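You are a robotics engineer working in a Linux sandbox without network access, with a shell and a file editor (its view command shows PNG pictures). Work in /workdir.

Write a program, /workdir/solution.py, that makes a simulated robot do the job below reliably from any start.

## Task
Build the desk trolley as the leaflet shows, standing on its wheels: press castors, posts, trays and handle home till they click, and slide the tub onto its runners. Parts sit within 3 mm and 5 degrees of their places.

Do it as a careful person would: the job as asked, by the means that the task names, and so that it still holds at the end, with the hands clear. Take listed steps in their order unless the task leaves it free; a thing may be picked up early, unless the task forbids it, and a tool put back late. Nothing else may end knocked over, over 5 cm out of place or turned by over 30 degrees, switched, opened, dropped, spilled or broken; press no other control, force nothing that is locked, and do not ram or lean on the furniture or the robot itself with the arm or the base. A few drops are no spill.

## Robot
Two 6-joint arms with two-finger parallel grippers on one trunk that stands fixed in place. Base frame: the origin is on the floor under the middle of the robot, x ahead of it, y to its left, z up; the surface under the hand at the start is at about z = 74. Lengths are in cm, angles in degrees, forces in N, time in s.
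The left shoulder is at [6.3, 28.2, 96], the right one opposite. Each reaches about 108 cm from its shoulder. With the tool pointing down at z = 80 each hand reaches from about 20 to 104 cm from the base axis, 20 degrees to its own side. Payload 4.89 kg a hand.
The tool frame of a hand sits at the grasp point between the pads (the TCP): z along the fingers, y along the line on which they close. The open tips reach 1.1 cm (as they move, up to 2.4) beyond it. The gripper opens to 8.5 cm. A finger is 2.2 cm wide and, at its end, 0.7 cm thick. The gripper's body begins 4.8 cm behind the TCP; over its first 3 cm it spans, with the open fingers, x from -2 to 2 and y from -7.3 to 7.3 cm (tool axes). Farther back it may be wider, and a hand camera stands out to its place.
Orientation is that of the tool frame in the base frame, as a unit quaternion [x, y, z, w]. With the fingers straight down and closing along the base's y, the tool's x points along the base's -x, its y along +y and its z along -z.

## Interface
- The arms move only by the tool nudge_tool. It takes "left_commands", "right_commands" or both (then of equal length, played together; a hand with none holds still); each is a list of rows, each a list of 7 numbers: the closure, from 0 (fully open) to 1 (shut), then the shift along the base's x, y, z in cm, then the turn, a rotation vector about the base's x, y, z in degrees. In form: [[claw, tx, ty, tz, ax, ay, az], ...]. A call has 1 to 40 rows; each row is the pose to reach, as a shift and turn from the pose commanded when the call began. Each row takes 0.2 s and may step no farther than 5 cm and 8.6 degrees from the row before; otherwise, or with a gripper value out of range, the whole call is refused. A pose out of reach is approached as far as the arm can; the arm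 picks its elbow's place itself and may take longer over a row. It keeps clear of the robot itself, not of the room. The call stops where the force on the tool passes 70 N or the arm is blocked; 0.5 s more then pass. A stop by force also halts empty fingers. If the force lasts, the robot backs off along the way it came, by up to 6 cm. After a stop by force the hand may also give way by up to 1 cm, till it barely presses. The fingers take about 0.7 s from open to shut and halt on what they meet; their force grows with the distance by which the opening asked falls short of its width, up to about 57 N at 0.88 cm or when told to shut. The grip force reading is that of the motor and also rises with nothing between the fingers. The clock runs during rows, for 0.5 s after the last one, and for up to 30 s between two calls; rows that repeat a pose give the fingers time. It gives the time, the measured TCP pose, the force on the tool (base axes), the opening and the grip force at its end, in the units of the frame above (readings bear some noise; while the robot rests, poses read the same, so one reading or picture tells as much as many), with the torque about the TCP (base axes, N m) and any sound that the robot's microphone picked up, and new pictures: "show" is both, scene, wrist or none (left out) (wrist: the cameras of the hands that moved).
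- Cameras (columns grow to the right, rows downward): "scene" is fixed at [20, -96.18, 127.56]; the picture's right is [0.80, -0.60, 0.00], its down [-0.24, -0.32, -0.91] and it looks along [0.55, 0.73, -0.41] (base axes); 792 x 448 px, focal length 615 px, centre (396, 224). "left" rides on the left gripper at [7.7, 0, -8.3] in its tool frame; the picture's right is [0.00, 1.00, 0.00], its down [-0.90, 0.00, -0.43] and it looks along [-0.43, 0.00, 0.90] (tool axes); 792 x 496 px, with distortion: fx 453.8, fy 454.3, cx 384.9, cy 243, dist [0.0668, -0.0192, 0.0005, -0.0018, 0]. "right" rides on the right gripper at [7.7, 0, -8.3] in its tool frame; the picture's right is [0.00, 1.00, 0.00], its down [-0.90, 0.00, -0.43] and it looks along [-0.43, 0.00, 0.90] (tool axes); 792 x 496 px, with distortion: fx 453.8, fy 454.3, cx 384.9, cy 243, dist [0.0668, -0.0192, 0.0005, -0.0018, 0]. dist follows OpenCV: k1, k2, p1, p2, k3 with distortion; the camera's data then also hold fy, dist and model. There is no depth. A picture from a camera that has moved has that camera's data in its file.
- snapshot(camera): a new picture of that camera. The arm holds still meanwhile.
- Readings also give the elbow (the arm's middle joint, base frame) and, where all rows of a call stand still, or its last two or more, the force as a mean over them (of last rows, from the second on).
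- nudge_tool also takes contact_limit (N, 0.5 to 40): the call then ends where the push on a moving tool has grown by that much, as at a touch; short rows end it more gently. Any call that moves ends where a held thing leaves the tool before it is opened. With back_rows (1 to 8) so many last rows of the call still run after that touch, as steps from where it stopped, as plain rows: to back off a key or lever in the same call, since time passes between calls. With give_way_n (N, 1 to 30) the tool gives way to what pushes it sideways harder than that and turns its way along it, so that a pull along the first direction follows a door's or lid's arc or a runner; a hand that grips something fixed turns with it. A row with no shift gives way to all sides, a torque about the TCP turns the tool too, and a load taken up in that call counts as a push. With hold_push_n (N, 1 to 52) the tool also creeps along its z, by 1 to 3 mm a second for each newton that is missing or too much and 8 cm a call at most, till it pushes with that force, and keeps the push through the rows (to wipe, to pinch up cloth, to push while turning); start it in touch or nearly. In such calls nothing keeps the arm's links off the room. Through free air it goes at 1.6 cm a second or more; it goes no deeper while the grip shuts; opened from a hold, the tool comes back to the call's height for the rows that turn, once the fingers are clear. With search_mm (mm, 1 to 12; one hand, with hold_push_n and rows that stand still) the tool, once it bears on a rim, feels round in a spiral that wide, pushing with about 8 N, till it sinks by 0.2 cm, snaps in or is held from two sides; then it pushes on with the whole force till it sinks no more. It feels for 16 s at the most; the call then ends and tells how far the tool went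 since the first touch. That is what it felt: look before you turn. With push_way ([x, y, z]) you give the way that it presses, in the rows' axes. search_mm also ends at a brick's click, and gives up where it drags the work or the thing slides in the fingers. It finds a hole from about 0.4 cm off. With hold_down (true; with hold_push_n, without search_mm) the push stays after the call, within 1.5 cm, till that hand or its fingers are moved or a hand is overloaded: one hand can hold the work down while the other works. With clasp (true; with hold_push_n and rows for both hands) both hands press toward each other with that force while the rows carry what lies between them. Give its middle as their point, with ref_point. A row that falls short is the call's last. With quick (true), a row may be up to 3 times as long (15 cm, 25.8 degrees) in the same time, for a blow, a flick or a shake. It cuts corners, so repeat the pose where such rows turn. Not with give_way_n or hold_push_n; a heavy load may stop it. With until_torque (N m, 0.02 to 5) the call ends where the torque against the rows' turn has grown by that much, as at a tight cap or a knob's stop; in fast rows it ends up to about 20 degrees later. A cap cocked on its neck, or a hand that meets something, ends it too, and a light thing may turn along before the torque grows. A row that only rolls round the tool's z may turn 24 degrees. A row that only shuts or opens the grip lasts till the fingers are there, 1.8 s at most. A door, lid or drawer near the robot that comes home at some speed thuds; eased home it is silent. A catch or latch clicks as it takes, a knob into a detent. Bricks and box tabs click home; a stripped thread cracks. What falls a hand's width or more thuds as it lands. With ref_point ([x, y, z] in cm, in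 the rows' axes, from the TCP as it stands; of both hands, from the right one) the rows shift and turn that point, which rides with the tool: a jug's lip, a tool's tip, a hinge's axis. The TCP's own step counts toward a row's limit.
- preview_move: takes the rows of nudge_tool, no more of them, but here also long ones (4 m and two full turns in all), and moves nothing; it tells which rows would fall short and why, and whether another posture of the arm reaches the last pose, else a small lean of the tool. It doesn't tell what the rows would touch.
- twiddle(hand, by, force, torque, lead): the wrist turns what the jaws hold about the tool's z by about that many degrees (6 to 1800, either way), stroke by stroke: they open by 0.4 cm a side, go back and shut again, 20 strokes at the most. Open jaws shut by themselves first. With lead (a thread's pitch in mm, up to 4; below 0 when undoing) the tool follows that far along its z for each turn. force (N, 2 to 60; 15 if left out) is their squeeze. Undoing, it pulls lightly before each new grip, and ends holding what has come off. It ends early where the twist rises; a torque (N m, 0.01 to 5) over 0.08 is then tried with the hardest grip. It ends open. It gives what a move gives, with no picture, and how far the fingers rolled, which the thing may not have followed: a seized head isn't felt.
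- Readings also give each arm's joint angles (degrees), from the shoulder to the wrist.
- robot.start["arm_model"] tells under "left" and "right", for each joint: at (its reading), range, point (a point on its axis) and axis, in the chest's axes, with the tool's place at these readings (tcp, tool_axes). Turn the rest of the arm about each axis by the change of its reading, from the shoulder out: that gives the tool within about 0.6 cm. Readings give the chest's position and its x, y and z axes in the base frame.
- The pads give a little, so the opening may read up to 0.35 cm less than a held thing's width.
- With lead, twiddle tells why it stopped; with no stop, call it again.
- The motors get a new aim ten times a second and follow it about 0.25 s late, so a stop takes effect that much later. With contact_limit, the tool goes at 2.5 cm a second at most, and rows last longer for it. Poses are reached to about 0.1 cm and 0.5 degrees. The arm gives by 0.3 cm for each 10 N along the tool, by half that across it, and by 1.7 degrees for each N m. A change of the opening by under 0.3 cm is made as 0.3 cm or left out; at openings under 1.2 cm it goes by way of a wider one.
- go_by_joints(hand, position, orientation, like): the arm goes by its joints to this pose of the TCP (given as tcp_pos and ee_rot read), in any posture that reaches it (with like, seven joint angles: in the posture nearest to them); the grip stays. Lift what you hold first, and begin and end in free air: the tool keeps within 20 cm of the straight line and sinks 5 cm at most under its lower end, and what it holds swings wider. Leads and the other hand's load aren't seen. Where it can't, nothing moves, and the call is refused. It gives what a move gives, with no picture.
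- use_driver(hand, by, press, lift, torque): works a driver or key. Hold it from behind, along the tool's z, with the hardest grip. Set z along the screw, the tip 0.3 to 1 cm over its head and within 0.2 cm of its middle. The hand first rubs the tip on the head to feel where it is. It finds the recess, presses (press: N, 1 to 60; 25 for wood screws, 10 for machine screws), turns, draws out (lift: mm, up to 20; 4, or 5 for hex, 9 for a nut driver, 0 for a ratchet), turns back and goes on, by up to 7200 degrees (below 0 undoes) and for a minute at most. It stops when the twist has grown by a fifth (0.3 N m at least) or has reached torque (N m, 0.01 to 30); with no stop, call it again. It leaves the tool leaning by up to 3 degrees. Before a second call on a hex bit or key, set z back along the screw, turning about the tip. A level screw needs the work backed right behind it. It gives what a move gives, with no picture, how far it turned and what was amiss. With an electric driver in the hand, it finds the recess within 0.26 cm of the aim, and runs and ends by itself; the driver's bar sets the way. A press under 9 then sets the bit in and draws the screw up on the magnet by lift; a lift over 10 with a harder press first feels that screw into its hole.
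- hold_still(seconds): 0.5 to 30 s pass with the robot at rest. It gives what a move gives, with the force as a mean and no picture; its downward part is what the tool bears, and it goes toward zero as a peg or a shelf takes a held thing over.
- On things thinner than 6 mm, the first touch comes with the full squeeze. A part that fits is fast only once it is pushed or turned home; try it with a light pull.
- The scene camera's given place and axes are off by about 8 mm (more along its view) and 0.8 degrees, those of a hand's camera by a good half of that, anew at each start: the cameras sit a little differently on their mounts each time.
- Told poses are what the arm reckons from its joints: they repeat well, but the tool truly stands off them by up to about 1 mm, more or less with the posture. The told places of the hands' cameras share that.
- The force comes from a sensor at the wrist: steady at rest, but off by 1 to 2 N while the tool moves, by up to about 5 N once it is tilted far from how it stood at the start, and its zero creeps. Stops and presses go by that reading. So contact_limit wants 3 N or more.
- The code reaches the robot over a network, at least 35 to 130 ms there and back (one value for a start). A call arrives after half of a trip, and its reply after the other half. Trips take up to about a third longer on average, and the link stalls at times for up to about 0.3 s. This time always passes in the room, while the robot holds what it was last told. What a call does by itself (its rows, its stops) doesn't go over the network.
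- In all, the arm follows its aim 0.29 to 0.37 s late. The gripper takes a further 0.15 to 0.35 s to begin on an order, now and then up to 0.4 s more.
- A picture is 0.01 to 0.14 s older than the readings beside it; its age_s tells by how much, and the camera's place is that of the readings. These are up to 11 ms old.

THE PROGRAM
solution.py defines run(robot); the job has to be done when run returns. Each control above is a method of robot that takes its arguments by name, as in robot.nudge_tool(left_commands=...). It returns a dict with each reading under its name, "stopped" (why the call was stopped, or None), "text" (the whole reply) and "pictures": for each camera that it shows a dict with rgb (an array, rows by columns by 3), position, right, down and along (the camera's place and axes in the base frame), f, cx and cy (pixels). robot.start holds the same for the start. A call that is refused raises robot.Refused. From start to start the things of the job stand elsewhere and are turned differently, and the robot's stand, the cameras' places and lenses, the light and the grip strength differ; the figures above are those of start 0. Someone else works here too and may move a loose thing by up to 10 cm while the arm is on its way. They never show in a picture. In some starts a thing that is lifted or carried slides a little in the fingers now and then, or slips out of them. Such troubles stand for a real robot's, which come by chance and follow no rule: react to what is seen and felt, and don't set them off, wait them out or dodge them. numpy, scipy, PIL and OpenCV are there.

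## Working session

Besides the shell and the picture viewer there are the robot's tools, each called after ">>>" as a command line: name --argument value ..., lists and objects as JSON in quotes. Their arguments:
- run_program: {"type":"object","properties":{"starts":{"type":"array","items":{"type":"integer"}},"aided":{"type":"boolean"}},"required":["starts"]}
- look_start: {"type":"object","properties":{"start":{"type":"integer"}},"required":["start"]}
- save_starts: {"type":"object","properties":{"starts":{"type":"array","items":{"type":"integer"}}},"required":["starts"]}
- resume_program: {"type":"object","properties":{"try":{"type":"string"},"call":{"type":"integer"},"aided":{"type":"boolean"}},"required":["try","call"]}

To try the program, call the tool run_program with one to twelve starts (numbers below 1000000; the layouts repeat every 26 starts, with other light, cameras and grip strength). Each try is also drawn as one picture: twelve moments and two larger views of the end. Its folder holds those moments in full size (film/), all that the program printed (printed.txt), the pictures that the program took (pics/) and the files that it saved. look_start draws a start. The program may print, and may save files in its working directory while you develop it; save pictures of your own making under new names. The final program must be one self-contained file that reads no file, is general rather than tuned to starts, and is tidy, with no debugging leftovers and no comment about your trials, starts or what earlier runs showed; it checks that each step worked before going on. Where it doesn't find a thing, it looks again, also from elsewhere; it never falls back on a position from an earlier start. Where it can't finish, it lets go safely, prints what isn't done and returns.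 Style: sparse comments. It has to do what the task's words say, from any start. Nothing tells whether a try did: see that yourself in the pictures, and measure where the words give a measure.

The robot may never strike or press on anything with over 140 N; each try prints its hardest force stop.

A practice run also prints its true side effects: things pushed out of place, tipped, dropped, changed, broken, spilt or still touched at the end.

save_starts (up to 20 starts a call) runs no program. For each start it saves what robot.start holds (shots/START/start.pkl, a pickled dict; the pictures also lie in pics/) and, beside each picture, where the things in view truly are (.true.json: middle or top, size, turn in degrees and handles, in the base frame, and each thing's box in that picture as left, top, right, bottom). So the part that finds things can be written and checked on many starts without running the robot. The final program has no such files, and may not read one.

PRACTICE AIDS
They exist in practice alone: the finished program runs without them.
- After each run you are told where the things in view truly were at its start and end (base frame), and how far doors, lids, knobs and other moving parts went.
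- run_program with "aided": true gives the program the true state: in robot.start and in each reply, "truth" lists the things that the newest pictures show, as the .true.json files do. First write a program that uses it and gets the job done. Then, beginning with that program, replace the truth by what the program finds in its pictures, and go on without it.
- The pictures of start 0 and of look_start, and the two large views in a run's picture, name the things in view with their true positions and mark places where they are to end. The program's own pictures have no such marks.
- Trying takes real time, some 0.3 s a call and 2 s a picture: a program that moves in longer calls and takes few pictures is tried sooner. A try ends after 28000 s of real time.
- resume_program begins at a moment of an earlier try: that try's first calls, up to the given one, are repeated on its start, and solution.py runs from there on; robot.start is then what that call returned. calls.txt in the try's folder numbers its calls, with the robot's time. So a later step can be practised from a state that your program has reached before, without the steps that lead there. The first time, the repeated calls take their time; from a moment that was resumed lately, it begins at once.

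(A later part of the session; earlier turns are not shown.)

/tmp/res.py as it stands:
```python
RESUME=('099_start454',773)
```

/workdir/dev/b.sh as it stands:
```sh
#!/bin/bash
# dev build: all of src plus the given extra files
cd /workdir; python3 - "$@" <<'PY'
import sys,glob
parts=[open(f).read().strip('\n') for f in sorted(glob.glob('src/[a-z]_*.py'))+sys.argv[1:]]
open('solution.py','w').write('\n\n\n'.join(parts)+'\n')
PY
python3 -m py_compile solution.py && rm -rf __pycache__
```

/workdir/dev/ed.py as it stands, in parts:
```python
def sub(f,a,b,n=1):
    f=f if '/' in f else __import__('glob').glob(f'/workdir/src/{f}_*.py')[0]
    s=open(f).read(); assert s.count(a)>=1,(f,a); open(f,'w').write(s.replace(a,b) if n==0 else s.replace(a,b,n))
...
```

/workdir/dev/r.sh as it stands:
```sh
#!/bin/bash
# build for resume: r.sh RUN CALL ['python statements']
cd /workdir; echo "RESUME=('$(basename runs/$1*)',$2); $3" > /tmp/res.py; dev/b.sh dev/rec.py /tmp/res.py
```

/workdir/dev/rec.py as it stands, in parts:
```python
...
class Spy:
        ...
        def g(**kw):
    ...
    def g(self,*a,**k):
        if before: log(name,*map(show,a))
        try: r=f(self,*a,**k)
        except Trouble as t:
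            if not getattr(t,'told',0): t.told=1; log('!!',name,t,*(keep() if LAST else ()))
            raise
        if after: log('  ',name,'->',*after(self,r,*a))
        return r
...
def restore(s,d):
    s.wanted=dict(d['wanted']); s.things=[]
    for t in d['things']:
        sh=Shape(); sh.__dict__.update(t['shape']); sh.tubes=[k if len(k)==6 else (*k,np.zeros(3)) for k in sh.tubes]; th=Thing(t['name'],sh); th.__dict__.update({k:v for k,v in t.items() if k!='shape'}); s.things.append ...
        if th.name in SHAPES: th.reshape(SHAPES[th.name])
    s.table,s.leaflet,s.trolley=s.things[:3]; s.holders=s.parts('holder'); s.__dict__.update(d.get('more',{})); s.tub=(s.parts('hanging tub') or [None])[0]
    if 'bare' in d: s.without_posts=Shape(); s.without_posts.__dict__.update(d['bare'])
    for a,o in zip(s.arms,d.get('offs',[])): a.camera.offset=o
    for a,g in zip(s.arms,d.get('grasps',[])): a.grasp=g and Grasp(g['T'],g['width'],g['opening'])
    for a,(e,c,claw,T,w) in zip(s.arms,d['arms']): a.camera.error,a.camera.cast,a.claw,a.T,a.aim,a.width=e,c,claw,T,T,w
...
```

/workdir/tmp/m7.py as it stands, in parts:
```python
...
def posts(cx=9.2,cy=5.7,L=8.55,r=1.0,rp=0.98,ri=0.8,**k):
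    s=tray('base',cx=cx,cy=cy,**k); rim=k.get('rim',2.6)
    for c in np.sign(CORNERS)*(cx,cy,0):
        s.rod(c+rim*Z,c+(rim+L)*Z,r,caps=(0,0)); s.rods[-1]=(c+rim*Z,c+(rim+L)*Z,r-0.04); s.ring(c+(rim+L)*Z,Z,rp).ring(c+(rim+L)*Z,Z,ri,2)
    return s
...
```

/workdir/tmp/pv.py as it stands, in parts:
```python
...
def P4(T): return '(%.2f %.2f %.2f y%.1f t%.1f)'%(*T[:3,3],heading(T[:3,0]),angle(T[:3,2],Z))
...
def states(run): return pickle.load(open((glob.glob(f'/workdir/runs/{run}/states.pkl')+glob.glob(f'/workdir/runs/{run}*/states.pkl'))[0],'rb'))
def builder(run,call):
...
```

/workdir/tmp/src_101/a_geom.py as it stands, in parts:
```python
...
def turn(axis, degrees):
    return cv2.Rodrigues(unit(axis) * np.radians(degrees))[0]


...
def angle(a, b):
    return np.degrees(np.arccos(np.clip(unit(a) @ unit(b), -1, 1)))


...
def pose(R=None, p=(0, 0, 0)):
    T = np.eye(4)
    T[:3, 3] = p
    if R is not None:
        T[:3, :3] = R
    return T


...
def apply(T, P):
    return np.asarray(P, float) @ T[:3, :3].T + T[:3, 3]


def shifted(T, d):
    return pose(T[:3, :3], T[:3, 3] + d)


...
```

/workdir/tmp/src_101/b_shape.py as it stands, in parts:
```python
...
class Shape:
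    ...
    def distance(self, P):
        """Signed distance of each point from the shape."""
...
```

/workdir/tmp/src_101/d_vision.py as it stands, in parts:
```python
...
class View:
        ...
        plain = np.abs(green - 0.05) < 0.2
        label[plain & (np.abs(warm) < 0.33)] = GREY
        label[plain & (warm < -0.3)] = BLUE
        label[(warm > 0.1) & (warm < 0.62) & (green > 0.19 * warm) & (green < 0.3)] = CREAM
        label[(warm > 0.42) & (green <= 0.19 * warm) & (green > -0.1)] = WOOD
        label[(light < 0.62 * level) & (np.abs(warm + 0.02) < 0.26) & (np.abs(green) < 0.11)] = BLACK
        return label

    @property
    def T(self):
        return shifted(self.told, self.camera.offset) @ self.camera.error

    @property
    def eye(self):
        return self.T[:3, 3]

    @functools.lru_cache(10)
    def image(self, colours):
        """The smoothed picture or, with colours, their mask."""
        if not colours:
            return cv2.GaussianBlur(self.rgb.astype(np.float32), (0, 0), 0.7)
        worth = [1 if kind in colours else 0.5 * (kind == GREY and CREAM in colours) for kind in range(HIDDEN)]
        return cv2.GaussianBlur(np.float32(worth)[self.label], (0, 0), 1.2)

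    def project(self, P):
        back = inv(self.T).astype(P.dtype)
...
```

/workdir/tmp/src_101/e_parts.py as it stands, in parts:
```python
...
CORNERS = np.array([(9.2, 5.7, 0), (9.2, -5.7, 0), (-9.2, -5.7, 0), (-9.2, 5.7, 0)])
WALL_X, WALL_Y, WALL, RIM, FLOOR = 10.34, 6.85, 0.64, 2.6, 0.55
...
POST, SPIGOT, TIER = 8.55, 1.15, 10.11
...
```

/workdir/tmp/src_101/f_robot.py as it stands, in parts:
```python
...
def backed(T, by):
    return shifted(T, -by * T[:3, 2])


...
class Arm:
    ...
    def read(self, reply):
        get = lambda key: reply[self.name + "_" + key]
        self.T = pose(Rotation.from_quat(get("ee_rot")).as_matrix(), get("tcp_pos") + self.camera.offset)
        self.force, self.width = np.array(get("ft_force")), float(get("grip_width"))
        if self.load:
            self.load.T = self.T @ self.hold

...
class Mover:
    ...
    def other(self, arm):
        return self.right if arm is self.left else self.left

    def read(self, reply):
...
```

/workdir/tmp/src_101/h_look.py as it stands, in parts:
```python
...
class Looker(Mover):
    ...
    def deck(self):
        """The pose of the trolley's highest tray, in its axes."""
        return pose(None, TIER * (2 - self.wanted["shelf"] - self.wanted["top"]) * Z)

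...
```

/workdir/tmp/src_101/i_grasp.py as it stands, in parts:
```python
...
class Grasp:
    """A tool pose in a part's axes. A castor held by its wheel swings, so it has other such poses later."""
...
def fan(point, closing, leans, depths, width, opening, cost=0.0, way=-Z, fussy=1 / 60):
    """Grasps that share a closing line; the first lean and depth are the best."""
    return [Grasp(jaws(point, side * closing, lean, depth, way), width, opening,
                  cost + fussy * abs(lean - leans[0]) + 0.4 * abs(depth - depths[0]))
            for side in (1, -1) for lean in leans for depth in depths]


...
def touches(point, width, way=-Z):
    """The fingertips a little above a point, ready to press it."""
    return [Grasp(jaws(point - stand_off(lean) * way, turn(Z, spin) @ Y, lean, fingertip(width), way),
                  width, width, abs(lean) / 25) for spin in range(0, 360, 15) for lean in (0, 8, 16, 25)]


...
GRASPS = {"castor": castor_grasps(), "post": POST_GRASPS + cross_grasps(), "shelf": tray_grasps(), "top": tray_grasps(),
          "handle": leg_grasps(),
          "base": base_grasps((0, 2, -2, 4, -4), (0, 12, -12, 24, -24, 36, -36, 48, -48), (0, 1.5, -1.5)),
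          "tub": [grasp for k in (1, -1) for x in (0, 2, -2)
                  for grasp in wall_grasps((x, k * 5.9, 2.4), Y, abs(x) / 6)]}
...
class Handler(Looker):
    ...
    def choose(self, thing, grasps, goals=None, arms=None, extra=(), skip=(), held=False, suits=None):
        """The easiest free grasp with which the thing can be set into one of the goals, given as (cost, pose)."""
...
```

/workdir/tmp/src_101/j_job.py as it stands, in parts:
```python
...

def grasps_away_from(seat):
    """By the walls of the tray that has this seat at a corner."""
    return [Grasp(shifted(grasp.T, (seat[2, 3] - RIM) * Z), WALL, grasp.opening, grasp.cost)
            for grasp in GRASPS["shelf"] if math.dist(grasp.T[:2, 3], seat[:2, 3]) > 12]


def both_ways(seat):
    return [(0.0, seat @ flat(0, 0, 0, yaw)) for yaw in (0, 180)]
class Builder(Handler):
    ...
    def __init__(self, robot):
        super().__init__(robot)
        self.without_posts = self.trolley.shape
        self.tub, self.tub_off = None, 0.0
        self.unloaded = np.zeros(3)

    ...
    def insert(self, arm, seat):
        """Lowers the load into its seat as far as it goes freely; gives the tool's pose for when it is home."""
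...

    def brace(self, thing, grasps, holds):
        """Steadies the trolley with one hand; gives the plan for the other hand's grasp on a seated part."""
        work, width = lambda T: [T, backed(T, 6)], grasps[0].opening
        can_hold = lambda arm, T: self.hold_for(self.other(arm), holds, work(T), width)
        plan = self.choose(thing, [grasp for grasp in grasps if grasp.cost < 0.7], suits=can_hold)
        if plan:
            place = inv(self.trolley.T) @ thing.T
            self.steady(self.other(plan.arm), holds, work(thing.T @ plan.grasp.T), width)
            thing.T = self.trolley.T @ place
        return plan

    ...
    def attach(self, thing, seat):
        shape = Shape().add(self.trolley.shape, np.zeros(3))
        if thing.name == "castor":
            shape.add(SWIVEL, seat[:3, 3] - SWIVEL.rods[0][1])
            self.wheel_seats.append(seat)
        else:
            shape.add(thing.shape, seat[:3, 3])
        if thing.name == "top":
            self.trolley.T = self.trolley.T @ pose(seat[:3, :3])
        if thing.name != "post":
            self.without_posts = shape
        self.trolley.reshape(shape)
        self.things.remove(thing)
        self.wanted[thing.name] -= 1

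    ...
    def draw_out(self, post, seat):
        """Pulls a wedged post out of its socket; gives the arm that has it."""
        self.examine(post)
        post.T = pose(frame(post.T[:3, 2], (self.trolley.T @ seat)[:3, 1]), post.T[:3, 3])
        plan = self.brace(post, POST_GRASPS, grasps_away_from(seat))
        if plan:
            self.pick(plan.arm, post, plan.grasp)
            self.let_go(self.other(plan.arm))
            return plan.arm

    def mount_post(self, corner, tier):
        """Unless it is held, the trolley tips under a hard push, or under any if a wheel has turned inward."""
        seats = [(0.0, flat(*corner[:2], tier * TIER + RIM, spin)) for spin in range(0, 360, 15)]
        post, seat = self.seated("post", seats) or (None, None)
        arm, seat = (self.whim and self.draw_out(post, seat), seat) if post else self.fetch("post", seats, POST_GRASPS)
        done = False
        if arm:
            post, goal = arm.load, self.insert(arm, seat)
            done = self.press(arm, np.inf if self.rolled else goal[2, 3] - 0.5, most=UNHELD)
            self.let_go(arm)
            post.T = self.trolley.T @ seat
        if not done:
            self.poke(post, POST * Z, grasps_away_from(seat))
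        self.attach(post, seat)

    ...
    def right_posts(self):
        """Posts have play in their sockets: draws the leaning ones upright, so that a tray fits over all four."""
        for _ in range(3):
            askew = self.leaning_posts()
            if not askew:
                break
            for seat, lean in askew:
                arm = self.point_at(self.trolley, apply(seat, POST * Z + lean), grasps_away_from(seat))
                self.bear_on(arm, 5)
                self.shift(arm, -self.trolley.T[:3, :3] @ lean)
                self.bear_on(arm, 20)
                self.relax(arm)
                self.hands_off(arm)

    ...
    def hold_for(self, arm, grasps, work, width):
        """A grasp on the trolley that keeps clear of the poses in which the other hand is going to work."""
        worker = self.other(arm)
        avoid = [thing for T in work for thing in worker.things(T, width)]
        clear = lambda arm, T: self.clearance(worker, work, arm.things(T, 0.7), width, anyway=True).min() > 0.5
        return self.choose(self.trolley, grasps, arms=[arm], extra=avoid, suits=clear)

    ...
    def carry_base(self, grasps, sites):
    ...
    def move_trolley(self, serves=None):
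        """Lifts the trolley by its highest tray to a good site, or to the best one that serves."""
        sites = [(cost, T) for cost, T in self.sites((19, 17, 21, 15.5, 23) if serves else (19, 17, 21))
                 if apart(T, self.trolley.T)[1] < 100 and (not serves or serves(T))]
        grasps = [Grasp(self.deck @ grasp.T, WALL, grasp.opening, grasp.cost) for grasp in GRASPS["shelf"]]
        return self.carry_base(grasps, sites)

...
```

```bash
cd /workdir && for d in runs/098_start44[2-5] runs/098_start44[789] runs/098_start45[12] runs/099_start4{56,59,60,62,63,65}; do echo $d; grep -E 'leaning_posts|steady [lr]|mount_tray' $d/log.txt | awk '/mount_tray/{f=1} f' | sed -E 's/pics.*//; s/^\[[^]]*\] *//; s/leaning_posts -> //' | awk '/mount_tray/{print;next} /steady/{s=s" HOLD";next} {print s, $0; s=""}' | cut -c1-150; done
```

```text
runs/098_start442
mount_tray shelf 1
 [ 0.16 -0.14  0.04] [-0.02  0.01  0.05] [-0.03  0.    0.03] [-0.09 -0.05  0.04] 1 base(78.89 -11.18 79.13 y-91.2 t0.1) 
 HOLD [-0.05 -0.   -0.04] [ 0.06  0.06 -0.02] [ 0.04 -0.04 -0.01] [-0.04 -0.05 -0.03] 0 base(78.87 -11.23 79.10 y-91.4 t0.0) 
mount_tray top 2
 [ 0.02 -0.03  0.03] [-0.02  0.01  0.06] [ 0.01 -0.    0.04] [-0.15  0.03  0.03] 1 base(79.46 -11.50 79.16 y-91.8 t0.1) 
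 HOLD [ 0.03 -0.05  0.03] [-0.   -0.    0.04] [-0.    0.05 -0.  ] [-0.07 -0.14  0.01] 1 base(79.38 -11.52 79.15 y-91.9 t0.0) 
 HOLD [ 0.05 -0.07  0.01] [-0.   -0.01  0.03] [ 0.02  0.04 -0.  ] [-0.01  0.01  0.01] 0 base(79.30 -11.57 79.17 y-92.4 t0.1) 
runs/098_start443
mount_tray shelf 1
 [ 0.03  0.01 -0.01] [-0.06  0.01 -0.07] [-0.04 -0.05 -0.02] [-0.04 -0.03 -0.  ] 0 base(83.10 -11.56 79.16 y-90.3 t0.0) 
mount_tray top 2
 [-0.    0.03  0.04] [0.17 0.12 0.05] [-0.03  0.01  0.03] [ 0.02 -0.1   0.04] 1 base(83.39 -11.64 79.15 y-90.1 t0.0) 
 HOLD [0.03 0.04 0.01] [-0.01 -0.03  0.03] [ 0.01 -0.    0.05] [ 0.06 -0.08  0.03] 0 base(83.39 -11.72 79.16 y-90.0 t0.1) 
runs/098_start444
mount_tray shelf 1
 [-0.01 -0.11  0.03] [-0.01  0.    0.04] [-0.01 -0.01  0.03] [-0.05 -0.   -0.  ] 0 base(83.38 -22.47 79.11 y-88.7 t0.0) 
mount_tray top 2
 [-0.07 -0.09  0.02] [-0.01 -0.03  0.04] [ 0.01 -0.02  0.02] [-0.18 -0.18  0.03] 1 base(83.89 -22.46 79.11 y-89.0 t0.0) 
 [-0.09 -0.1   0.05] [-0.02 -0.02  0.03] [-0.02 -0.02  0.03] [-0.03 -0.24  0.02] 1 base(84.05 -22.48 79.12 y-89.3 t0.1) 
 [-0.09 -0.08  0.05] [-0.02 -0.03  0.04] [-0.03 -0.01  0.02] [ 0.07 -0.17  0.01] 1 base(84.16 -22.39 79.13 y-89.6 t0.0) 
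runs/098_start445
mount_tray shelf 1
 [-0.02 -0.07 -0.01] [-0.01  0.02 -0.02] [ 0.05  0.07 -0.02] [-0.05 -0.06 -0.02] 0 base(78.87 -6.54 79.14 y-89.9 t0.2) 
mount_tray top 2
 [-0.01  0.04  0.03] [-0.16 -0.09  0.07] [-0.03  0.01  0.05] [-0.05 -0.03  0.03] 1 base(79.00 -6.89 79.14 y-89.1 t0.1) 
 HOLD [ 0.02  0.03 -0.  ] [-0.01  0.   -0.03] [-0.01  0.01  0.03] [-0.03 -0.03 -0.  ] 0 base(78.98 -6.84 79.11 y-89.4 t0.1) 
runs/098_start447
mount_tray shelf 1
 [ 0.   -0.02  0.  ] [0.01 0.02 0.02] [-0.04 -0.03  0.01] [ 0.19 -0.02  0.03] 1 base(78.91 -6.32 79.15 y-89.7 t0.0) 
 HOLD [-0.1  -0.09 -0.08] [ 0.01  0.04 -0.09] [ 0.01 -0.04  0.01] [ 0.   -0.02 -0.02] 0 base(78.83 -6.31 79.16 y-89.7 t0.1) 
mount_tray top 2
 [-0.02 -0.01  0.02] [-0.04 -0.06 -0.01] [0.   0.04 0.01] [0.01 0.   0.  ] 0 base(78.73 -6.36 79.15 y-89.3 t0.0) 
runs/098_start448
mount_tray shelf 1
 [ 0.04 -0.12  0.01] [-0.02  0.03 -0.01] [-0.    0.01  0.02] [-0.12 -0.02 -0.  ] 0 base(83.86 -7.32 79.14 y-89.5 t0.1) 
mount_tray top 2
 [0.01 0.02 0.04] [-0.15 -0.1   0.07] [-0.04  0.04  0.03] [-0.04 -0.01  0.01] 1 base(83.89 -7.58 79.16 y-89.3 t0.1) 
 HOLD [0.04 0.02 0.  ] [-0.02 -0.03  0.  ] [-0.01  0.03  0.01] [ 0.02 -0.02  0.02] 0 base(83.85 -7.36 79.13 y-89.4 t0.1) 
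runs/098_start449
mount_tray shelf 1
 [0.05 0.02 0.  ] [ 0.01  0.03 -0.  ] [-0.02 -0.01  0.04] [-0.05 -0.08  0.01] 0 base(78.95 -6.76 79.16 y-89.3 t0.0) 
mount_tray top 2
 [-0.11 -0.1   0.02] [-0.04 -0.02  0.02] [ 0.01 -0.02  0.03] [-0.11 -0.18 -0.  ] 2 base(78.94 -6.84 79.17 y-89.2 t0.0) 
 HOLD HOLD [0.01 0.01 0.02] [-0.03  0.    0.03] [ 0.   -0.03  0.02] [-0.06 -0.03 -0.  ] 0 base(78.89 -6.88 79.18 y-89.6 t0.1) 
runs/098_start451
mount_tray shelf 1
 [ 0.04 -0.1   0.01] [0.05 0.06 0.01] [-0.01  0.    0.03] [ 0.02 -0.16 -0.  ] 1 base(73.89 -6.33 79.13 y-90.7 t0.0) 
 HOLD [ 0.01 -0.09  0.02] [0.04 0.04 0.03] [-0.01 -0.02  0.04] [-0.02 -0.03  0.  ] 0 base(73.90 -6.38 79.16 y-90.6 t0.1) 
mount_tray top 2
 [ 0.02 -0.01 -0.05] [-0.03  0.01 -0.05] [0.04 0.01 0.03] [0.12 0.01 0.  ] 0 base(74.34 -6.90 79.13 y-90.2 t0.1) 
runs/098_start452
mount_tray shelf 1
 [-0.03 -0.06  0.01] [0.01 0.04 0.02] [-0.    0.02  0.03] [-0.2  -0.13 -0.  ] 1 base(83.43 -7.59 79.17 y-91.2 t0.0) 
 HOLD [ 0.01 -0.05  0.03] [0.04 0.04 0.02] [0.03 0.03 0.01] [-0.05 -0.01  0.  ] 0 base(83.43 -7.60 79.15 y-91.1 t0.1) 
mount_tray top 2
 [ 0.03 -0.01  0.01] [-0.14  0.05  0.02] [-0.03  0.03  0.02] [ 0.15 -0.08  0.03] 2 base(83.22 -7.15 79.17 y-90.2 t0.0) 
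 HOLD HOLD [ 0.   -0.02  0.04] [0.01 0.01 0.03] [0.04 0.05 0.01] [-0.04 -0.07  0.02] 0 base(83.26 -7.23 79.15 y-90.1 t0.0) 
mount_tray top 2
 [0.01 0.01 0.02] [0.01 0.04 0.02] [ 0.   -0.01  0.04] [-0.05 -0.01  0.02] 0 base(83.26 -7.20 79.17 y-90.0 t0.0) 
runs/099_start456
mount_tray shelf 1
 [ 0.09 -0.02  0.  ] [-0.   -0.03 -0.05] [-0.03 -0.02 -0.01] [ 0.02 -0.08  0.01] 0 base(83.75 -14.96 79.13 y-89.9 t0.0) 
mount_tray top 2
 [-0.1  -0.08  0.04] [ 0.03 -0.03  0.02] [ 0.02 -0.    0.04] [ 0.08 -0.17  0.05] 1 base(83.60 -14.92 79.11 y-89.9 t0.1) 
 [-0.1  -0.08  0.03] [-0.   -0.03  0.04] [-0.   -0.01  0.01] [-0.01 -0.16  0.03] 1 base(83.71 -14.82 79.11 y-90.2 t0.0) 
 [-0.1  -0.08  0.04] [-0.02 -0.03  0.03] [-0.01 -0.    0.04] [-0.01 -0.15  0.04] 1 base(83.79 -14.73 79.13 y-90.4 t0.0) 
runs/099_start459
mount_tray shelf 1
 [ 0.02  0.03 -0.01] [ 0.04 -0.09  0.  ] [-0.04  0.03  0.03] [-0.05  0.02  0.  ] 0 base(83.64 -1.51 79.14 y-89.8 t0.1) 
mount_tray top 2
 [-0.02  0.04  0.01] [-0.16  0.14  0.01] [-0.04  0.03  0.03] [-0.04  0.05  0.  ] 1 base(83.65 -1.36 79.12 y-90.3 t0.0) 
 HOLD [ 0.05 -0.    0.01] [-0.06 -0.02  0.02] [-0.02  0.02  0.02] [0.02 0.03 0.01] 0 base(83.64 -1.42 79.14 y-90.4 t0.0) 
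runs/099_start460
mount_tray shelf 1
 [ 0.08  0.06 -0.  ] [0.   0.04 0.08] [0.02 0.02 0.04] [ 0.03 -0.02 -0.01] 0 base(78.99 -11.60 79.12 y-89.8 t0.1) 
mount_tray top 2
 [ 0.02 -0.06  0.03] [-0.01 -0.03  0.04] [ 0.01 -0.01  0.04] [-0.14 -0.1   0.  ] 1 base(79.15 -11.38 79.17 y-89.8 t0.0) 
 HOLD [ 0.09 -0.02  0.02] [0.04 0.03 0.02] [-0.01 -0.02  0.03] [-0.01 -0.04 -0.  ] 0 base(79.26 -11.31 79.16 y-89.6 t0.0) 
runs/099_start462
mount_tray shelf 1
 [ 0.08 -0.08 -0.01] [ 0.04  0.07 -0.  ] [-0.04  0.04  0.01] [-0.28 -0.13 -0.01] 1 base(74.26 -11.67 79.18 y-91.0 t0.1) 
 HOLD [ 0.06  0.01 -0.02] [ 0.04  0.11 -0.02] [-0.02  0.02  0.03] [-0.02 -0.02 -0.02] 0 base(74.24 -11.64 79.15 y-91.1 t0.0) 
mount_tray shelf 1
 [-0.03 -0.05  0.01] [-0.01  0.01  0.05] [-0.01 -0.03  0.02] [ 0.   -0.01  0.02] 0 base(74.26 -11.63 79.17 y-91.1 t0.1) 
runs/099_start463
mount_tray shelf 1
 [ 0.   -0.02  0.03] [-0.07 -0.   -0.04] [-0.09  0.01  0.01] [ 0.13 -0.08  0.03] 1 base(83.50 -21.27 79.18 y-90.1 t0.0) 
 [ 0.   -0.01 -0.03] [-0.04  0.03 -0.02] [-0.03  0.02 -0.03] [ 0.09 -0.08 -0.02] 0 base(83.63 -21.08 79.15 y-90.1 t0.0) 
mount_tray top 2
 [ 0.02 -0.14  0.04] [-0.01 -0.01  0.03] [-0.   -0.03  0.03] [ 0.16 -0.09  0.  ] 2 base(83.84 -20.72 79.14 y-89.9 t0.1) 
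 [ 0.02 -0.17  0.03] [-0.02 -0.02  0.03] [ 0.   -0.03  0.03] [ 0.17 -0.08  0.01] 2 base(84.00 -20.56 79.16 y-89.6 t0.1) 
 [-0.01 -0.18  0.02] [-0.04 -0.02  0.02] [ 0.02 -0.03  0.01] [ 0.04 -0.15 -0.01] 2 base(84.21 -20.44 79.12 y-90.1 t0.1) 
runs/099_start465
mount_tray shelf 1
 [-0.02 -0.06  0.01] [0.04 0.01 0.04] [-0.   -0.01  0.03] [0.03 0.01 0.01] 0 base(83.86 -21.80 79.15 y-89.9 t0.0) 
mount_tray top 2
 [-0.11 -0.17  0.06] [-0.01 -0.04  0.04] [ 0.04 -0.02  0.04] [-0.09 -0.03  0.01] 1 base(84.23 -22.04 79.17 y-90.2 t0.1) 
 [ 0.17 -0.09  0.04] [0.01 0.01 0.03] [-0.03  0.01  0.03] [-0.03 -0.02  0.05] 1 base(84.35 -22.02 79.16 y-89.7 t0.0) 
 [ 0.08 -0.14  0.04] [0.02 0.01 0.03] [-0.02 -0.    0.03] [-0.04 -0.02  0.06] 1 base(84.35 -21.98 79.14 y-89.0 t0.0) 
```

```bash
cd /workdir/tmp && grep -n "^POST\b\|^POST,\|POST =\|^TIER\|RIM" ../src/e_parts.py | head -8; sed -n '/^def post_shape/,/^def /p' ../src/e_parts.py; cat > cov.py <<'E'
import sys,time; sys.path.insert(0,'/workdir/tmp')
from pv import *
def low_posts(seat,tier_z):
    out=[]
    for c in CORNERS:
        if math.dist(c[:2],seat[:2,3])>12:
            for spin in range(0,180,15):
                out+=fan(c+(seat[2,3]+3.0)*Z,turn(Z,spin)@Y,(55,-55,70,-70,85,-85),(1.0,),2.0,3.6,1.0)
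    return out
def sides(seat):
    return [Grasp(shifted(g.T,(seat[2,3]-RIM)*Z),g.width,g.opening,g.cost+1) for g in GRASPS['base'] if math.dist(g.T[:2,3],seat[:2,3])>12]
for run in sys.argv[1:]:
    st=states(run)
    for step in (10,15):
        call=[k for k,d in st.items() if isinstance(k,int) and d['step']==step][0]
        s=builder(run,call); s.whim=0
        print(run,step,P4(s.trolley.T),'edge',round(s.table.edge,1))
        for c in CORNERS:
            seat=s.deck@pose(None,c+RIM*Z); res=[]
            tips=touches(apply(seat,POST*Z),0.0)
            for nm,holds in (('now',grasps_away_from(seat)),('post',low_posts(seat,0)),('side',sides(seat))):
                t=time.time()
                work=lambda T:[T,backed(T,6)]
                can=lambda arm,T:s.hold_for(s.other(arm),holds,work(T),0.0)
                p=s.choose(s.trolley,[g for g in tips if g.cost<0.7],suits=can)
                h=p and can(p.arm,s.trolley.T@p.grasp.T)
                res.append('%s %s %.0fs'%(nm,p and '%s %.1f/%.1f'%(p.arm.name[0],p.cost,h.cost),time.time()-t))
            print('   ',apply(s.trolley.T,c).round(0)[:2],*res,sep=' | ',flush=True)
E
time python3 cov.py 098_start444 099_start456
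```

```text
4:WALL_X, WALL_Y, WALL, RIM, FLOOR = 10.34, 6.85, 0.64, 2.6, 0.55
8:POST, SPIGOT, TIER = 8.55, 1.15, 10.11
11:TUB_RIM, TUB_WALL, TUB_HANGS, TUB_SAG = 3.6, 5.84, 0.55, 3.3
19:            foot, top = far * out, (RIM - 0.03) * Z
28:        s.rod(c, c + RIM * Z, 1.43, caps=(0, 0)).ring(c, Z, 1.42).ring(c + RIM * Z, Z, 1.41)
30:            s.ring(c + RIM * Z, Z, 0.8, 3)
77:    s, top, under = Shape().box((-5.35, -5.3, 0.03), (5.35, 5.3, 0.5), 0), TUB_RIM * Z, (TUB_RIM - 0.23) * Z
def post_shape():
    """From its shoulder, with the spigot toward -z."""
    s = Shape().rod(0 * Z, POST * Z, 1.01, caps=(1, 0)).rod(-SPIGOT * Z, 0 * Z, 0.8, caps=(1, 0))
    return s.ring(POST * Z, Z, 0.98).ring(POST * Z, Z, 0.8, 2)


def about_axle(degrees):
098_start444 10 (83.24 -22.40 79.19 y-88.0 t0.1) edge 64.2
    | [ 89. -31.] | now r 0.0/1.5 1s | post r 0.0/1.8 0s | side None 10s
    | [ 78. -32.] | now r 0.0/1.5 1s | post r 0.0/1.8 0s | side None 6s
    | [ 77. -13.] | now l 0.3/0.3 1s | post r 0.0/1.8 0s | side None 4s
    | [ 89. -13.] | now None 8s | post r 0.3/1.8 0s | side None 3s
098_start444 15 (83.77 -22.30 79.04 y-88.5 t0.1) edge 64.2
    | [ 90. -31.] | now None 14s | post r 0.3/1.8 0s | side r 0.3/4.4 0s
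    | [ 78. -32.] | now None 29s | post r 0.0/1.8 0s | side r 0.0/4.8 0s
    | [ 78. -13.] | now l 0.7/0.3 1s | post r 0.0/1.8 0s | side l 0.7/4.0 2s
    | [ 89. -13.] | now None 3s | post r 0.7/1.8 0s | side r 0.7/4.4 0s
099_start456 10 (83.65 -14.80 79.12 y-89.1 t0.2) edge 64.6
    | [ 89. -24.] | now r 0.0/0.3 0s | post r 0.0/1.8 0s | side None 9s
    | [ 78. -24.] | now r 0.0/1.3 1s | post r 0.0/1.8 0s | side None 6s
    | [78. -6.] | now l 0.0/0.3 0s | post l 0.0/1.8 0s | side None 8s
    | [89. -6.] | now l 0.8/0.3 8s | post r 0.3/1.8 0s | side None 3s
099_start456 15 (83.75 -15.08 79.19 y-90.1 t0.1) edge 64.6
    | [ 89. -24.] | now r 0.3/0.6 0s | post r 0.3/1.8 0s | side r 0.3/3.4 0s
    | [ 78. -24.] | now r 0.0/1.3 0s | post r 0.0/1.8 0s | side r 0.0/4.1 0s
    | [78. -6.] | now l 0.3/0.6 3s | post r 0.0/1.8 0s | side r 0.0/4.4 0s
    | [89. -6.] | now None 2s | post r 0.7/1.8 0s | side r 0.7/3.4 0s
real	2m5.871s
user	2m3.608s
sys	0m0.080s
```

```bash
cd /workdir && grep -n "grasps_away_from" src/*.py && PYTHONPATH=dev python3 - <<'E'
from ed import *
sub('j','''def grasps_away_from(seat):
    """By the walls of the tray that has this seat at a corner."""
    return [Grasp(shifted(grasp.T, (seat[2, 3] - RIM) * Z), WALL, grasp.opening, grasp.cost)
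            for grasp in GRASPS["shelf"] if math.dist(grasp.T[:2, 3], seat[:2, 3]) > 12]


''','''def foot_grasps(seat):
    """From the side, low on the post in this seat."""
    return [grasp for spin in range(0, 180, 15)
            for grasp in fan(apply(seat, 2.8 * Z), turn(Z, spin) @ Y, (55, -55, 70, -70, 85, -85), (1.0,), 2.0, 3.6,
                             1.5, fussy=0)]


''')
sub('j','''        self.without_posts = self.trolley.shape
''','''        self.without_posts, self.post_grasps = self.trolley.shape, []
''')
sub('j','''    def brace(self, thing, grasps, holds):''','''    @property
    def deck_grasps(self):
        return [Grasp(self.deck @ grasp.T, WALL, grasp.opening, grasp.cost) for grasp in GRASPS["shelf"]]

    def grasps_away_from(self, seat):
        """For steadying the trolley: by the walls of its highest tray, or by one of its lower posts."""
        return [grasp for grasp in self.deck_grasps + self.post_grasps
                if math.dist(grasp.T[:2, 3], seat[:2, 3]) > 12]

    def brace(self, thing, grasps, holds):''')
sub('j','''        if thing.name != "post":
            self.without_posts = shape
''','''        if thing.name != "post":
            self.without_posts = shape
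        elif self.wanted["shelf"]:
            self.post_grasps += foot_grasps(seat)
''')
sub('j','POST_GRASPS, grasps_away_from(seat))','POST_GRASPS, self.grasps_away_from(seat))')
sub('j','POST * Z, grasps_away_from(seat))','POST * Z, self.grasps_away_from(seat))')
sub('j','+ lean), grasps_away_from(seat))','+ lean), self.grasps_away_from(seat))')
sub('j','''        grasps = [Grasp(self.deck @ grasp.T, WALL, grasp.opening, grasp.cost) for grasp in GRASPS["shelf"]]
        return self.carry_base(grasps, sites)''','''        return self.carry_base(self.deck_grasps, sites)''')
E
sed -i 's/self\.post_grasps/self.foot_holds/g' src/j_job.py; grep -n "foot_holds" src/*.py; awk 'length>120' src/*.py
python3 - <<'E'
p='/workdir/dev/rec.py'; s=open(p).read()
s=s.replace("    if 'bare' in d:","    s.foot_holds=[g for c in CORNERS for g in foot_grasps(pose(None,c+RIM*Z)) if s.trolley.shape.distance((c+(RIM+4)*Z)[None])[0]<0]\n    if 'bare' in d:")
open(p,'w').write(s)
E
grep -n "def distance" -A12 src/b_shape.py | head -40
cd tmp && cat > cov.py <<'E'
import sys,time; sys.path.insert(0,'/workdir/tmp')
from pv import *
for run in sys.argv[1:]:
    st=states(run)
    for step in (10,15):
        call=[k for k,d in st.items() if isinstance(k,int) and d['step']==step][0]
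        s=builder(run,call); s.whim=0
        s.foot_holds=[g for c in CORNERS for g in foot_grasps(pose(None,c+RIM*Z)) if s.trolley.shape.distance((c+(RIM+4)*Z)[None])[0]<0]
        res=[]
        for c in CORNERS:
            seat=s.deck@pose(None,c+RIM*Z)
            tips=touches(apply(seat,POST*Z),0.0); holds=s.grasps_away_from(seat)
            t=time.time()
            work=lambda T:[T,backed(T,6)]
            can=lambda arm,T:s.hold_for(s.other(arm),holds,work(T),0.0)
            p=s.choose(s.trolley,[g for g in tips if g.cost<0.7],suits=can)
            h=p and can(p.arm,s.trolley.T@p.grasp.T)
            res.append('%s %.0fs'%(p and '%s %.1f/%.1f %s %.0f'%(p.arm.name[0],p.cost,h.cost,'post' if h.grasp.width>1 else 'wall',angle(h.grasp.T[:3,2],-Z)),time.time()-t))
        print(run,step,len(s.foot_holds),P4(s.trolley.T),*res,sep=' | ',flush=True)
E
time python3 cov.py 098_start444 099_start456 099_start463 099_start465 098_start451 098_start442
```

```text
src/j_job.py:20:def grasps_away_from(seat):
src/j_job.py:287:        plan = self.brace(post, POST_GRASPS, grasps_away_from(seat))
src/j_job.py:305:            self.poke(post, POST * Z, grasps_away_from(seat))
src/j_job.py:330:                arm = self.point_at(self.trolley, apply(seat, POST * Z + lean), grasps_away_from(seat))
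src/j_job.py:36:        self.without_posts, self.foot_holds = self.trolley.shape, []
src/j_job.py:203:        return [grasp for grasp in self.deck_grasps + self.foot_holds
src/j_job.py:252:            self.foot_holds += foot_grasps(seat)
136:    def distance(self, P):
137-        """Signed distance of each point from the shape."""
138-        best = np.full(len(P), np.inf)
139-        parts = [np.abs(P - centre) - half for centre, half in self.boxes]
140-        for a, b, r in self.rods:
141-            length, axis = np.linalg.norm(b - a), unit(b - a)
142-            h = (P - a) @ axis
143-            radial = np.linalg.norm(P - a - h[:, None] * axis, axis=1)
144-            parts.append(np.column_stack([radial - r, np.abs(h - length / 2) - length / 2]))
145-        for q in parts:
146-            best = np.minimum(best, np.linalg.norm(np.maximum(q, 0), axis=1) + np.minimum(q.max(1), 0))
147-        return best
148-
098_start444 | 10 | 576 | (83.24 -22.40 79.19 y-88.0 t0.1) | r 0.0/1.5 wall 10 1s | r 0.0/1.5 wall 10 1s | r 0.0/2.3 post 55 0s | r 0.3/2.3 post 55 1s
098_start444 | 15 | 576 | (83.77 -22.30 79.04 y-88.5 t0.1) | r 0.3/2.3 post 55 1s | r 0.0/2.3 post 55 1s | r 0.0/2.3 post 55 0s | r 0.7/2.3 post 55 1s
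099_start456 | 10 | 576 | (83.65 -14.80 79.12 y-89.1 t0.2) | r 0.0/0.3 wall 5 0s | r 0.0/1.3 wall 10 1s | l 0.0/0.3 wall 5 0s | r 0.3/2.3 post 55 1s
099_start456 | 15 | 576 | (83.75 -15.08 79.19 y-90.1 t0.1) | r 0.3/0.6 wall 10 0s | r 0.0/1.3 wall 10 0s | r 0.0/2.3 post 55 0s | r 0.7/2.3 post 55 1s
099_start463 | 10 | 576 | (83.50 -21.28 79.09 y-89.9 t0.2) | r 0.0/0.8 wall 10 0s | r 0.0/1.4 wall 10 1s | r 0.0/2.3 post 55 0s | r 0.3/2.3 post 55 1s
099_start463 | 15 | 576 | (83.92 -20.71 79.15 y-90.0 t0.1) | r 0.3/2.3 post 55 1s | r 0.0/2.3 post 55 1s | r 0.0/2.3 post 55 0s | r 0.7/2.3 post 55 1s
099_start465 | 10 | 576 | (83.83 -21.73 79.11 y-89.3 t0.3) | r 0.0/1.6 wall 10 1s | r 0.0/1.6 wall 10 1s | r 0.0/2.3 post 55 0s | r 0.3/2.3 post 55 1s
099_start465 | 15 | 576 | (84.18 -21.93 79.15 y-90.2 t0.0) | r 0.3/2.3 post 55 1s | r 0.0/2.3 post 55 1s | r 0.0/2.3 post 55 0s | r 0.7/2.3 post 55 0s
098_start451 | 10 | 576 | (73.97 -6.31 79.11 y-90.7 t0.0) | r 0.0/0.3 wall 5 0s | l 0.0/2.3 post 55 2s | l 0.0/0.3 wall 5 0s | l 0.0/0.3 wall 5 0s
098_start451 | 15 | 576 | (74.36 -6.91 79.15 y-89.6 t0.1) | r 0.0/0.3 wall 5 0s | r 0.0/0.6 wall 10 0s | l 0.0/0.3 wall 5 0s | r 0.3/2.3 post 55 2s
098_start442 | 10 | 576 | (78.78 -11.29 79.12 y-90.3 t0.1) | r 0.0/0.3 wall 5 0s | r 0.0/1.3 wall 10 1s | l 0.0/0.3 wall 5 0s | r 0.3/2.3 post 55 2s
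098_start442 | 15 | 576 | (79.38 -11.42 79.10 y-91.1 t0.1) | r 0.0/0.3 wall 5 0s | r 0.0/1.3 wall 10 1s | l 0.0/0.3 wall 5 0s | r 0.7/2.3 post 55 2s
real	0m39.247s
user	0m38.441s
sys	0m0.123s
```

```bash
cd /workdir && dev/r.sh 098_start444 593 'MAXSTEP=15'
```

```text
(no output)
```

>>> resume_program --try "098_start444" --call 593

```text
start 444: the program ran to its end; ended at 1190 s after 96 calls; force stops 0; side effects: none; picture: runs/103_start444/film.png
truly, at the start (base frame, cm): desk trolley base middle [86.5, -21.5, 75.3], turned -90.0 degrees; small hanging tub middle [74.0, -60.9, 75.8], turned 111.0 degrees; small castor middle [85.5, -45.8, 74.7], turned 86.0 degrees; small castor middle [72.9, -15.9, 74.7], turned -122.0 degrees; small castor middle [68.6, -31.6, 74.7], turned 49.0 degrees; short post middle [70.9, 20.6, 79.5], turned -95.0 degrees; short post middle [70.4, 15.7, 79.5], turned -95.0 degrees; short post middle [70.0, 10.7, 79.5], turned -95.0 degrees; short post middle [69.5, 5.7, 79.5], turned -95.0 degrees; desk trolley shelf middle [93.0, 21.5, 75.3], turned -101.0 degrees; desk trolley top middle [95.2, -52.9, 75.8], turned 90.0 degrees; small push handle middle [79.9, -4.2, 76.0], turned 110.0 degrees; short post middle [76.2, 20.2, 79.5], turned -95.0 degrees; short post middle [75.8, 15.2, 79.5], turned -95.0 degrees; short post middle [75.4, 10.2, 79.5], turned -95.0 degrees; short post middle [74.9, 5.2, 79.5], turned -95.0 degrees
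truly, at the end (base frame, cm): desk trolley base middle [84.0, -22.4, 80.4], turned 91.0 degrees; small hanging tub middle [74.0, -60.9, 75.8], turned 111.0 degrees; short post middle [78.2, -13.3, 95.5], turned -33.0 degrees; short post middle [78.4, -31.7, 95.5], turned -140.0 degrees; short post middle [78.2, -13.3, 85.4], turned -80.0 degrees; short post middle [78.4, -31.7, 85.4], turned 26.0 degrees; desk trolley shelf middle [84.0, -22.4, 90.5], turned -89.0 degrees; desk trolley top middle [84.0, -22.4, 100.1], turned 90.0 degrees; small push handle middle [79.9, -4.2, 76.0], turned 110.0 degrees; short post middle [89.6, -13.2, 95.5], turned -126.0 degrees; short post middle [89.8, -31.6, 95.5], turned 175.0 degrees; short post middle [89.8, -31.6, 85.4], turned -79.0 degrees; small castor hood middle [89.6, -30.9, 76.2], turned to -149.8 degrees (shut 0.0, open 360.0); small castor hood middle [77.8, -31.3, 76.2], turned to 88.7 degrees (shut 0.0, open 360.0); small castor hood middle [77.5, -13.0, 76.2], turned to -26.1 degrees (shut 0.0, open 360.0); small castor wheel middle [89.6, -30.7, 75.5], turned to 10.1 degrees (shut 0.0, open 360.0)
truly, parts that move: small castor hood turns from 0 (shut) to 360 (open) degrees: 94.6 at the start, -149.8 to 95.2 on the way, -149.8 at the end; small castor hood turns from 0 (shut) to 360 (open) degrees: -149.8 at the start, -149.8 to -149.8 on the way, -149.8 at the end; small castor hood turns from 0 (shut) to 360 (open) degrees: 88.7 at the start, 88.7 to 88.7 on the way, 88.7 at the end; small castor hood turns from 0 (shut) to 360 (open) degrees: -26.1 at the start, -26.1 to -26.1 on the way, -26.1 at the end; small castor wheel turns from 0 (shut) to 360 (open) degrees: 10.1 at the start, 10.1 to 10.1 on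 the way, 10.1 at the end
```

```bash
cd /workdir; cut -c1-230 runs/103*/log.txt | head -70
```

```text
[593 p0 2s] == step 15 wall 587
[593 p0 2s] mount_tray top 2
[600 p3 4s]    leaning_posts -> [-0.07 -0.1   0.03] [-0.01 -0.03  0.04] [-0.01 -0.02  0.02] [-0.17 -0.2   0.03] 1 base(83.86 -22.45 79.13 y-88.9 t0.1) pics [0, 1, 2] scores [0.77, 0.8, 0.7, 0.75, 0.74]
[600 p3 4s] steady left   0.0
[607 p4 5s]    approach -> left base(83.94 -22.50 79.19 y-89.0 t0.0) G(w2.0 o3.6 c1.50) tool (77.33 -12.96 85.09 y150.7 t124.8) pics [3] scores [0.73]
[610 p5 5s]    close -> 1.97
[611 p6 5s]    steady -> base(83.88 -22.43 79.13 y-89.1 t0.1) pics [5] scores [0.71]
[618 p7 5s]    approach -> right base(83.91 -22.42 79.11 y-89.2 t0.1) G(w0.0 o0.0 c0.64) tool (88.79 -12.62 103.61 y151.0 t164.0) pics [6] scores [0.74]
[621 p7 5s]    bear_on -> (88.78 -12.61 102.83 y150.8 t163.8) [0.  0.  5.7]
[627 p7 5s]    bear_on -> (88.93 -12.73 102.76 y150.9 t163.3) [ 0.  -0.2 22.7]
[627 p7 5s]    relax (88.93 -12.73 102.76 y150.9 t163.3) [ 0.  -0.2 22.7] False
[637 p10 7s]    leaning_posts -> [-0.09 -0.08  0.05] [-0.02 -0.02  0.04] [-0.02 -0.01  0.02] [-0.03 -0.06  0.  ] 0 base(83.87 -22.49 79.11 y-89.2 t0.0) pics [7, 8, 9] scores [0.79, 0.77, 0.77, 0.7, 0.79]
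[645 p11 8s]    approach -> right top(95.14 -52.98 75.10 y89.9 t0.2) G(w0.6 o3.0 c0.29) tool (88.63 -53.19 78.57 y89.9 t175.1) pics [10] scores [0.75]
[647 p11 8s]    close -> 0.65
[660 p14 13s]    measure -> top(83.93 -22.56 102.73 y90.4 t0.2) base(83.83 -22.51 79.17 y-89.2 t0.1) hold [-0.09  6.52  3.45]  pics [11, 12, 13] scores [0.81, 0.8]
[664 p14 13s]    dip [ 0.03 -0.02  0.62] [-0.1 -0.5  0.8]
[665 p14 13s]    insert -> [ 0.05 -0.02  0.17] [-0.2  0.3  2. ] tool (77.38 -22.80 102.97 y90.4 t175.3)
[665 p14 13s]    relax (77.38 -22.80 102.97 y90.4 t175.3) [-0.2  0.3  2. ] False
[672 p16 15s]    lay_in -> (0.02 0.00 0.15 y0.2 t0.1) pics [14, 15] scores [0.68, 0.82]
[672 p16 15s] poke top(83.93 -22.55 99.50 y90.4 t0.1) [0.   0.   0.55]
[680 p17 15s]    approach -> right top(83.87 -22.50 99.49 y90.4 t0.1) G(w0.0 o0.0 c0.00) tool (83.82 -22.46 103.05 y-89.6 t179.7) pics [16] scores [0.84]
[687 p17 15s]    heard: snap
[687 p17 15s]    relax (83.93 -22.44 102.07 y-89.7 t179.4) [-1.1 -0.5 26.2] True
[689 p17 15s] == step 16 wall 718
[689 p17 15s] end
```

```bash
cd /workdir && ls runs | tail -2 && rm -rf tmp/src_103 && cp -r src tmp/src_103 && dev/b.sh dev/rec.py && df -h /workdir | tail -1
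```

```text
102_start477
103_start444
/dev/vda        252G   33G   49G  40% /
```

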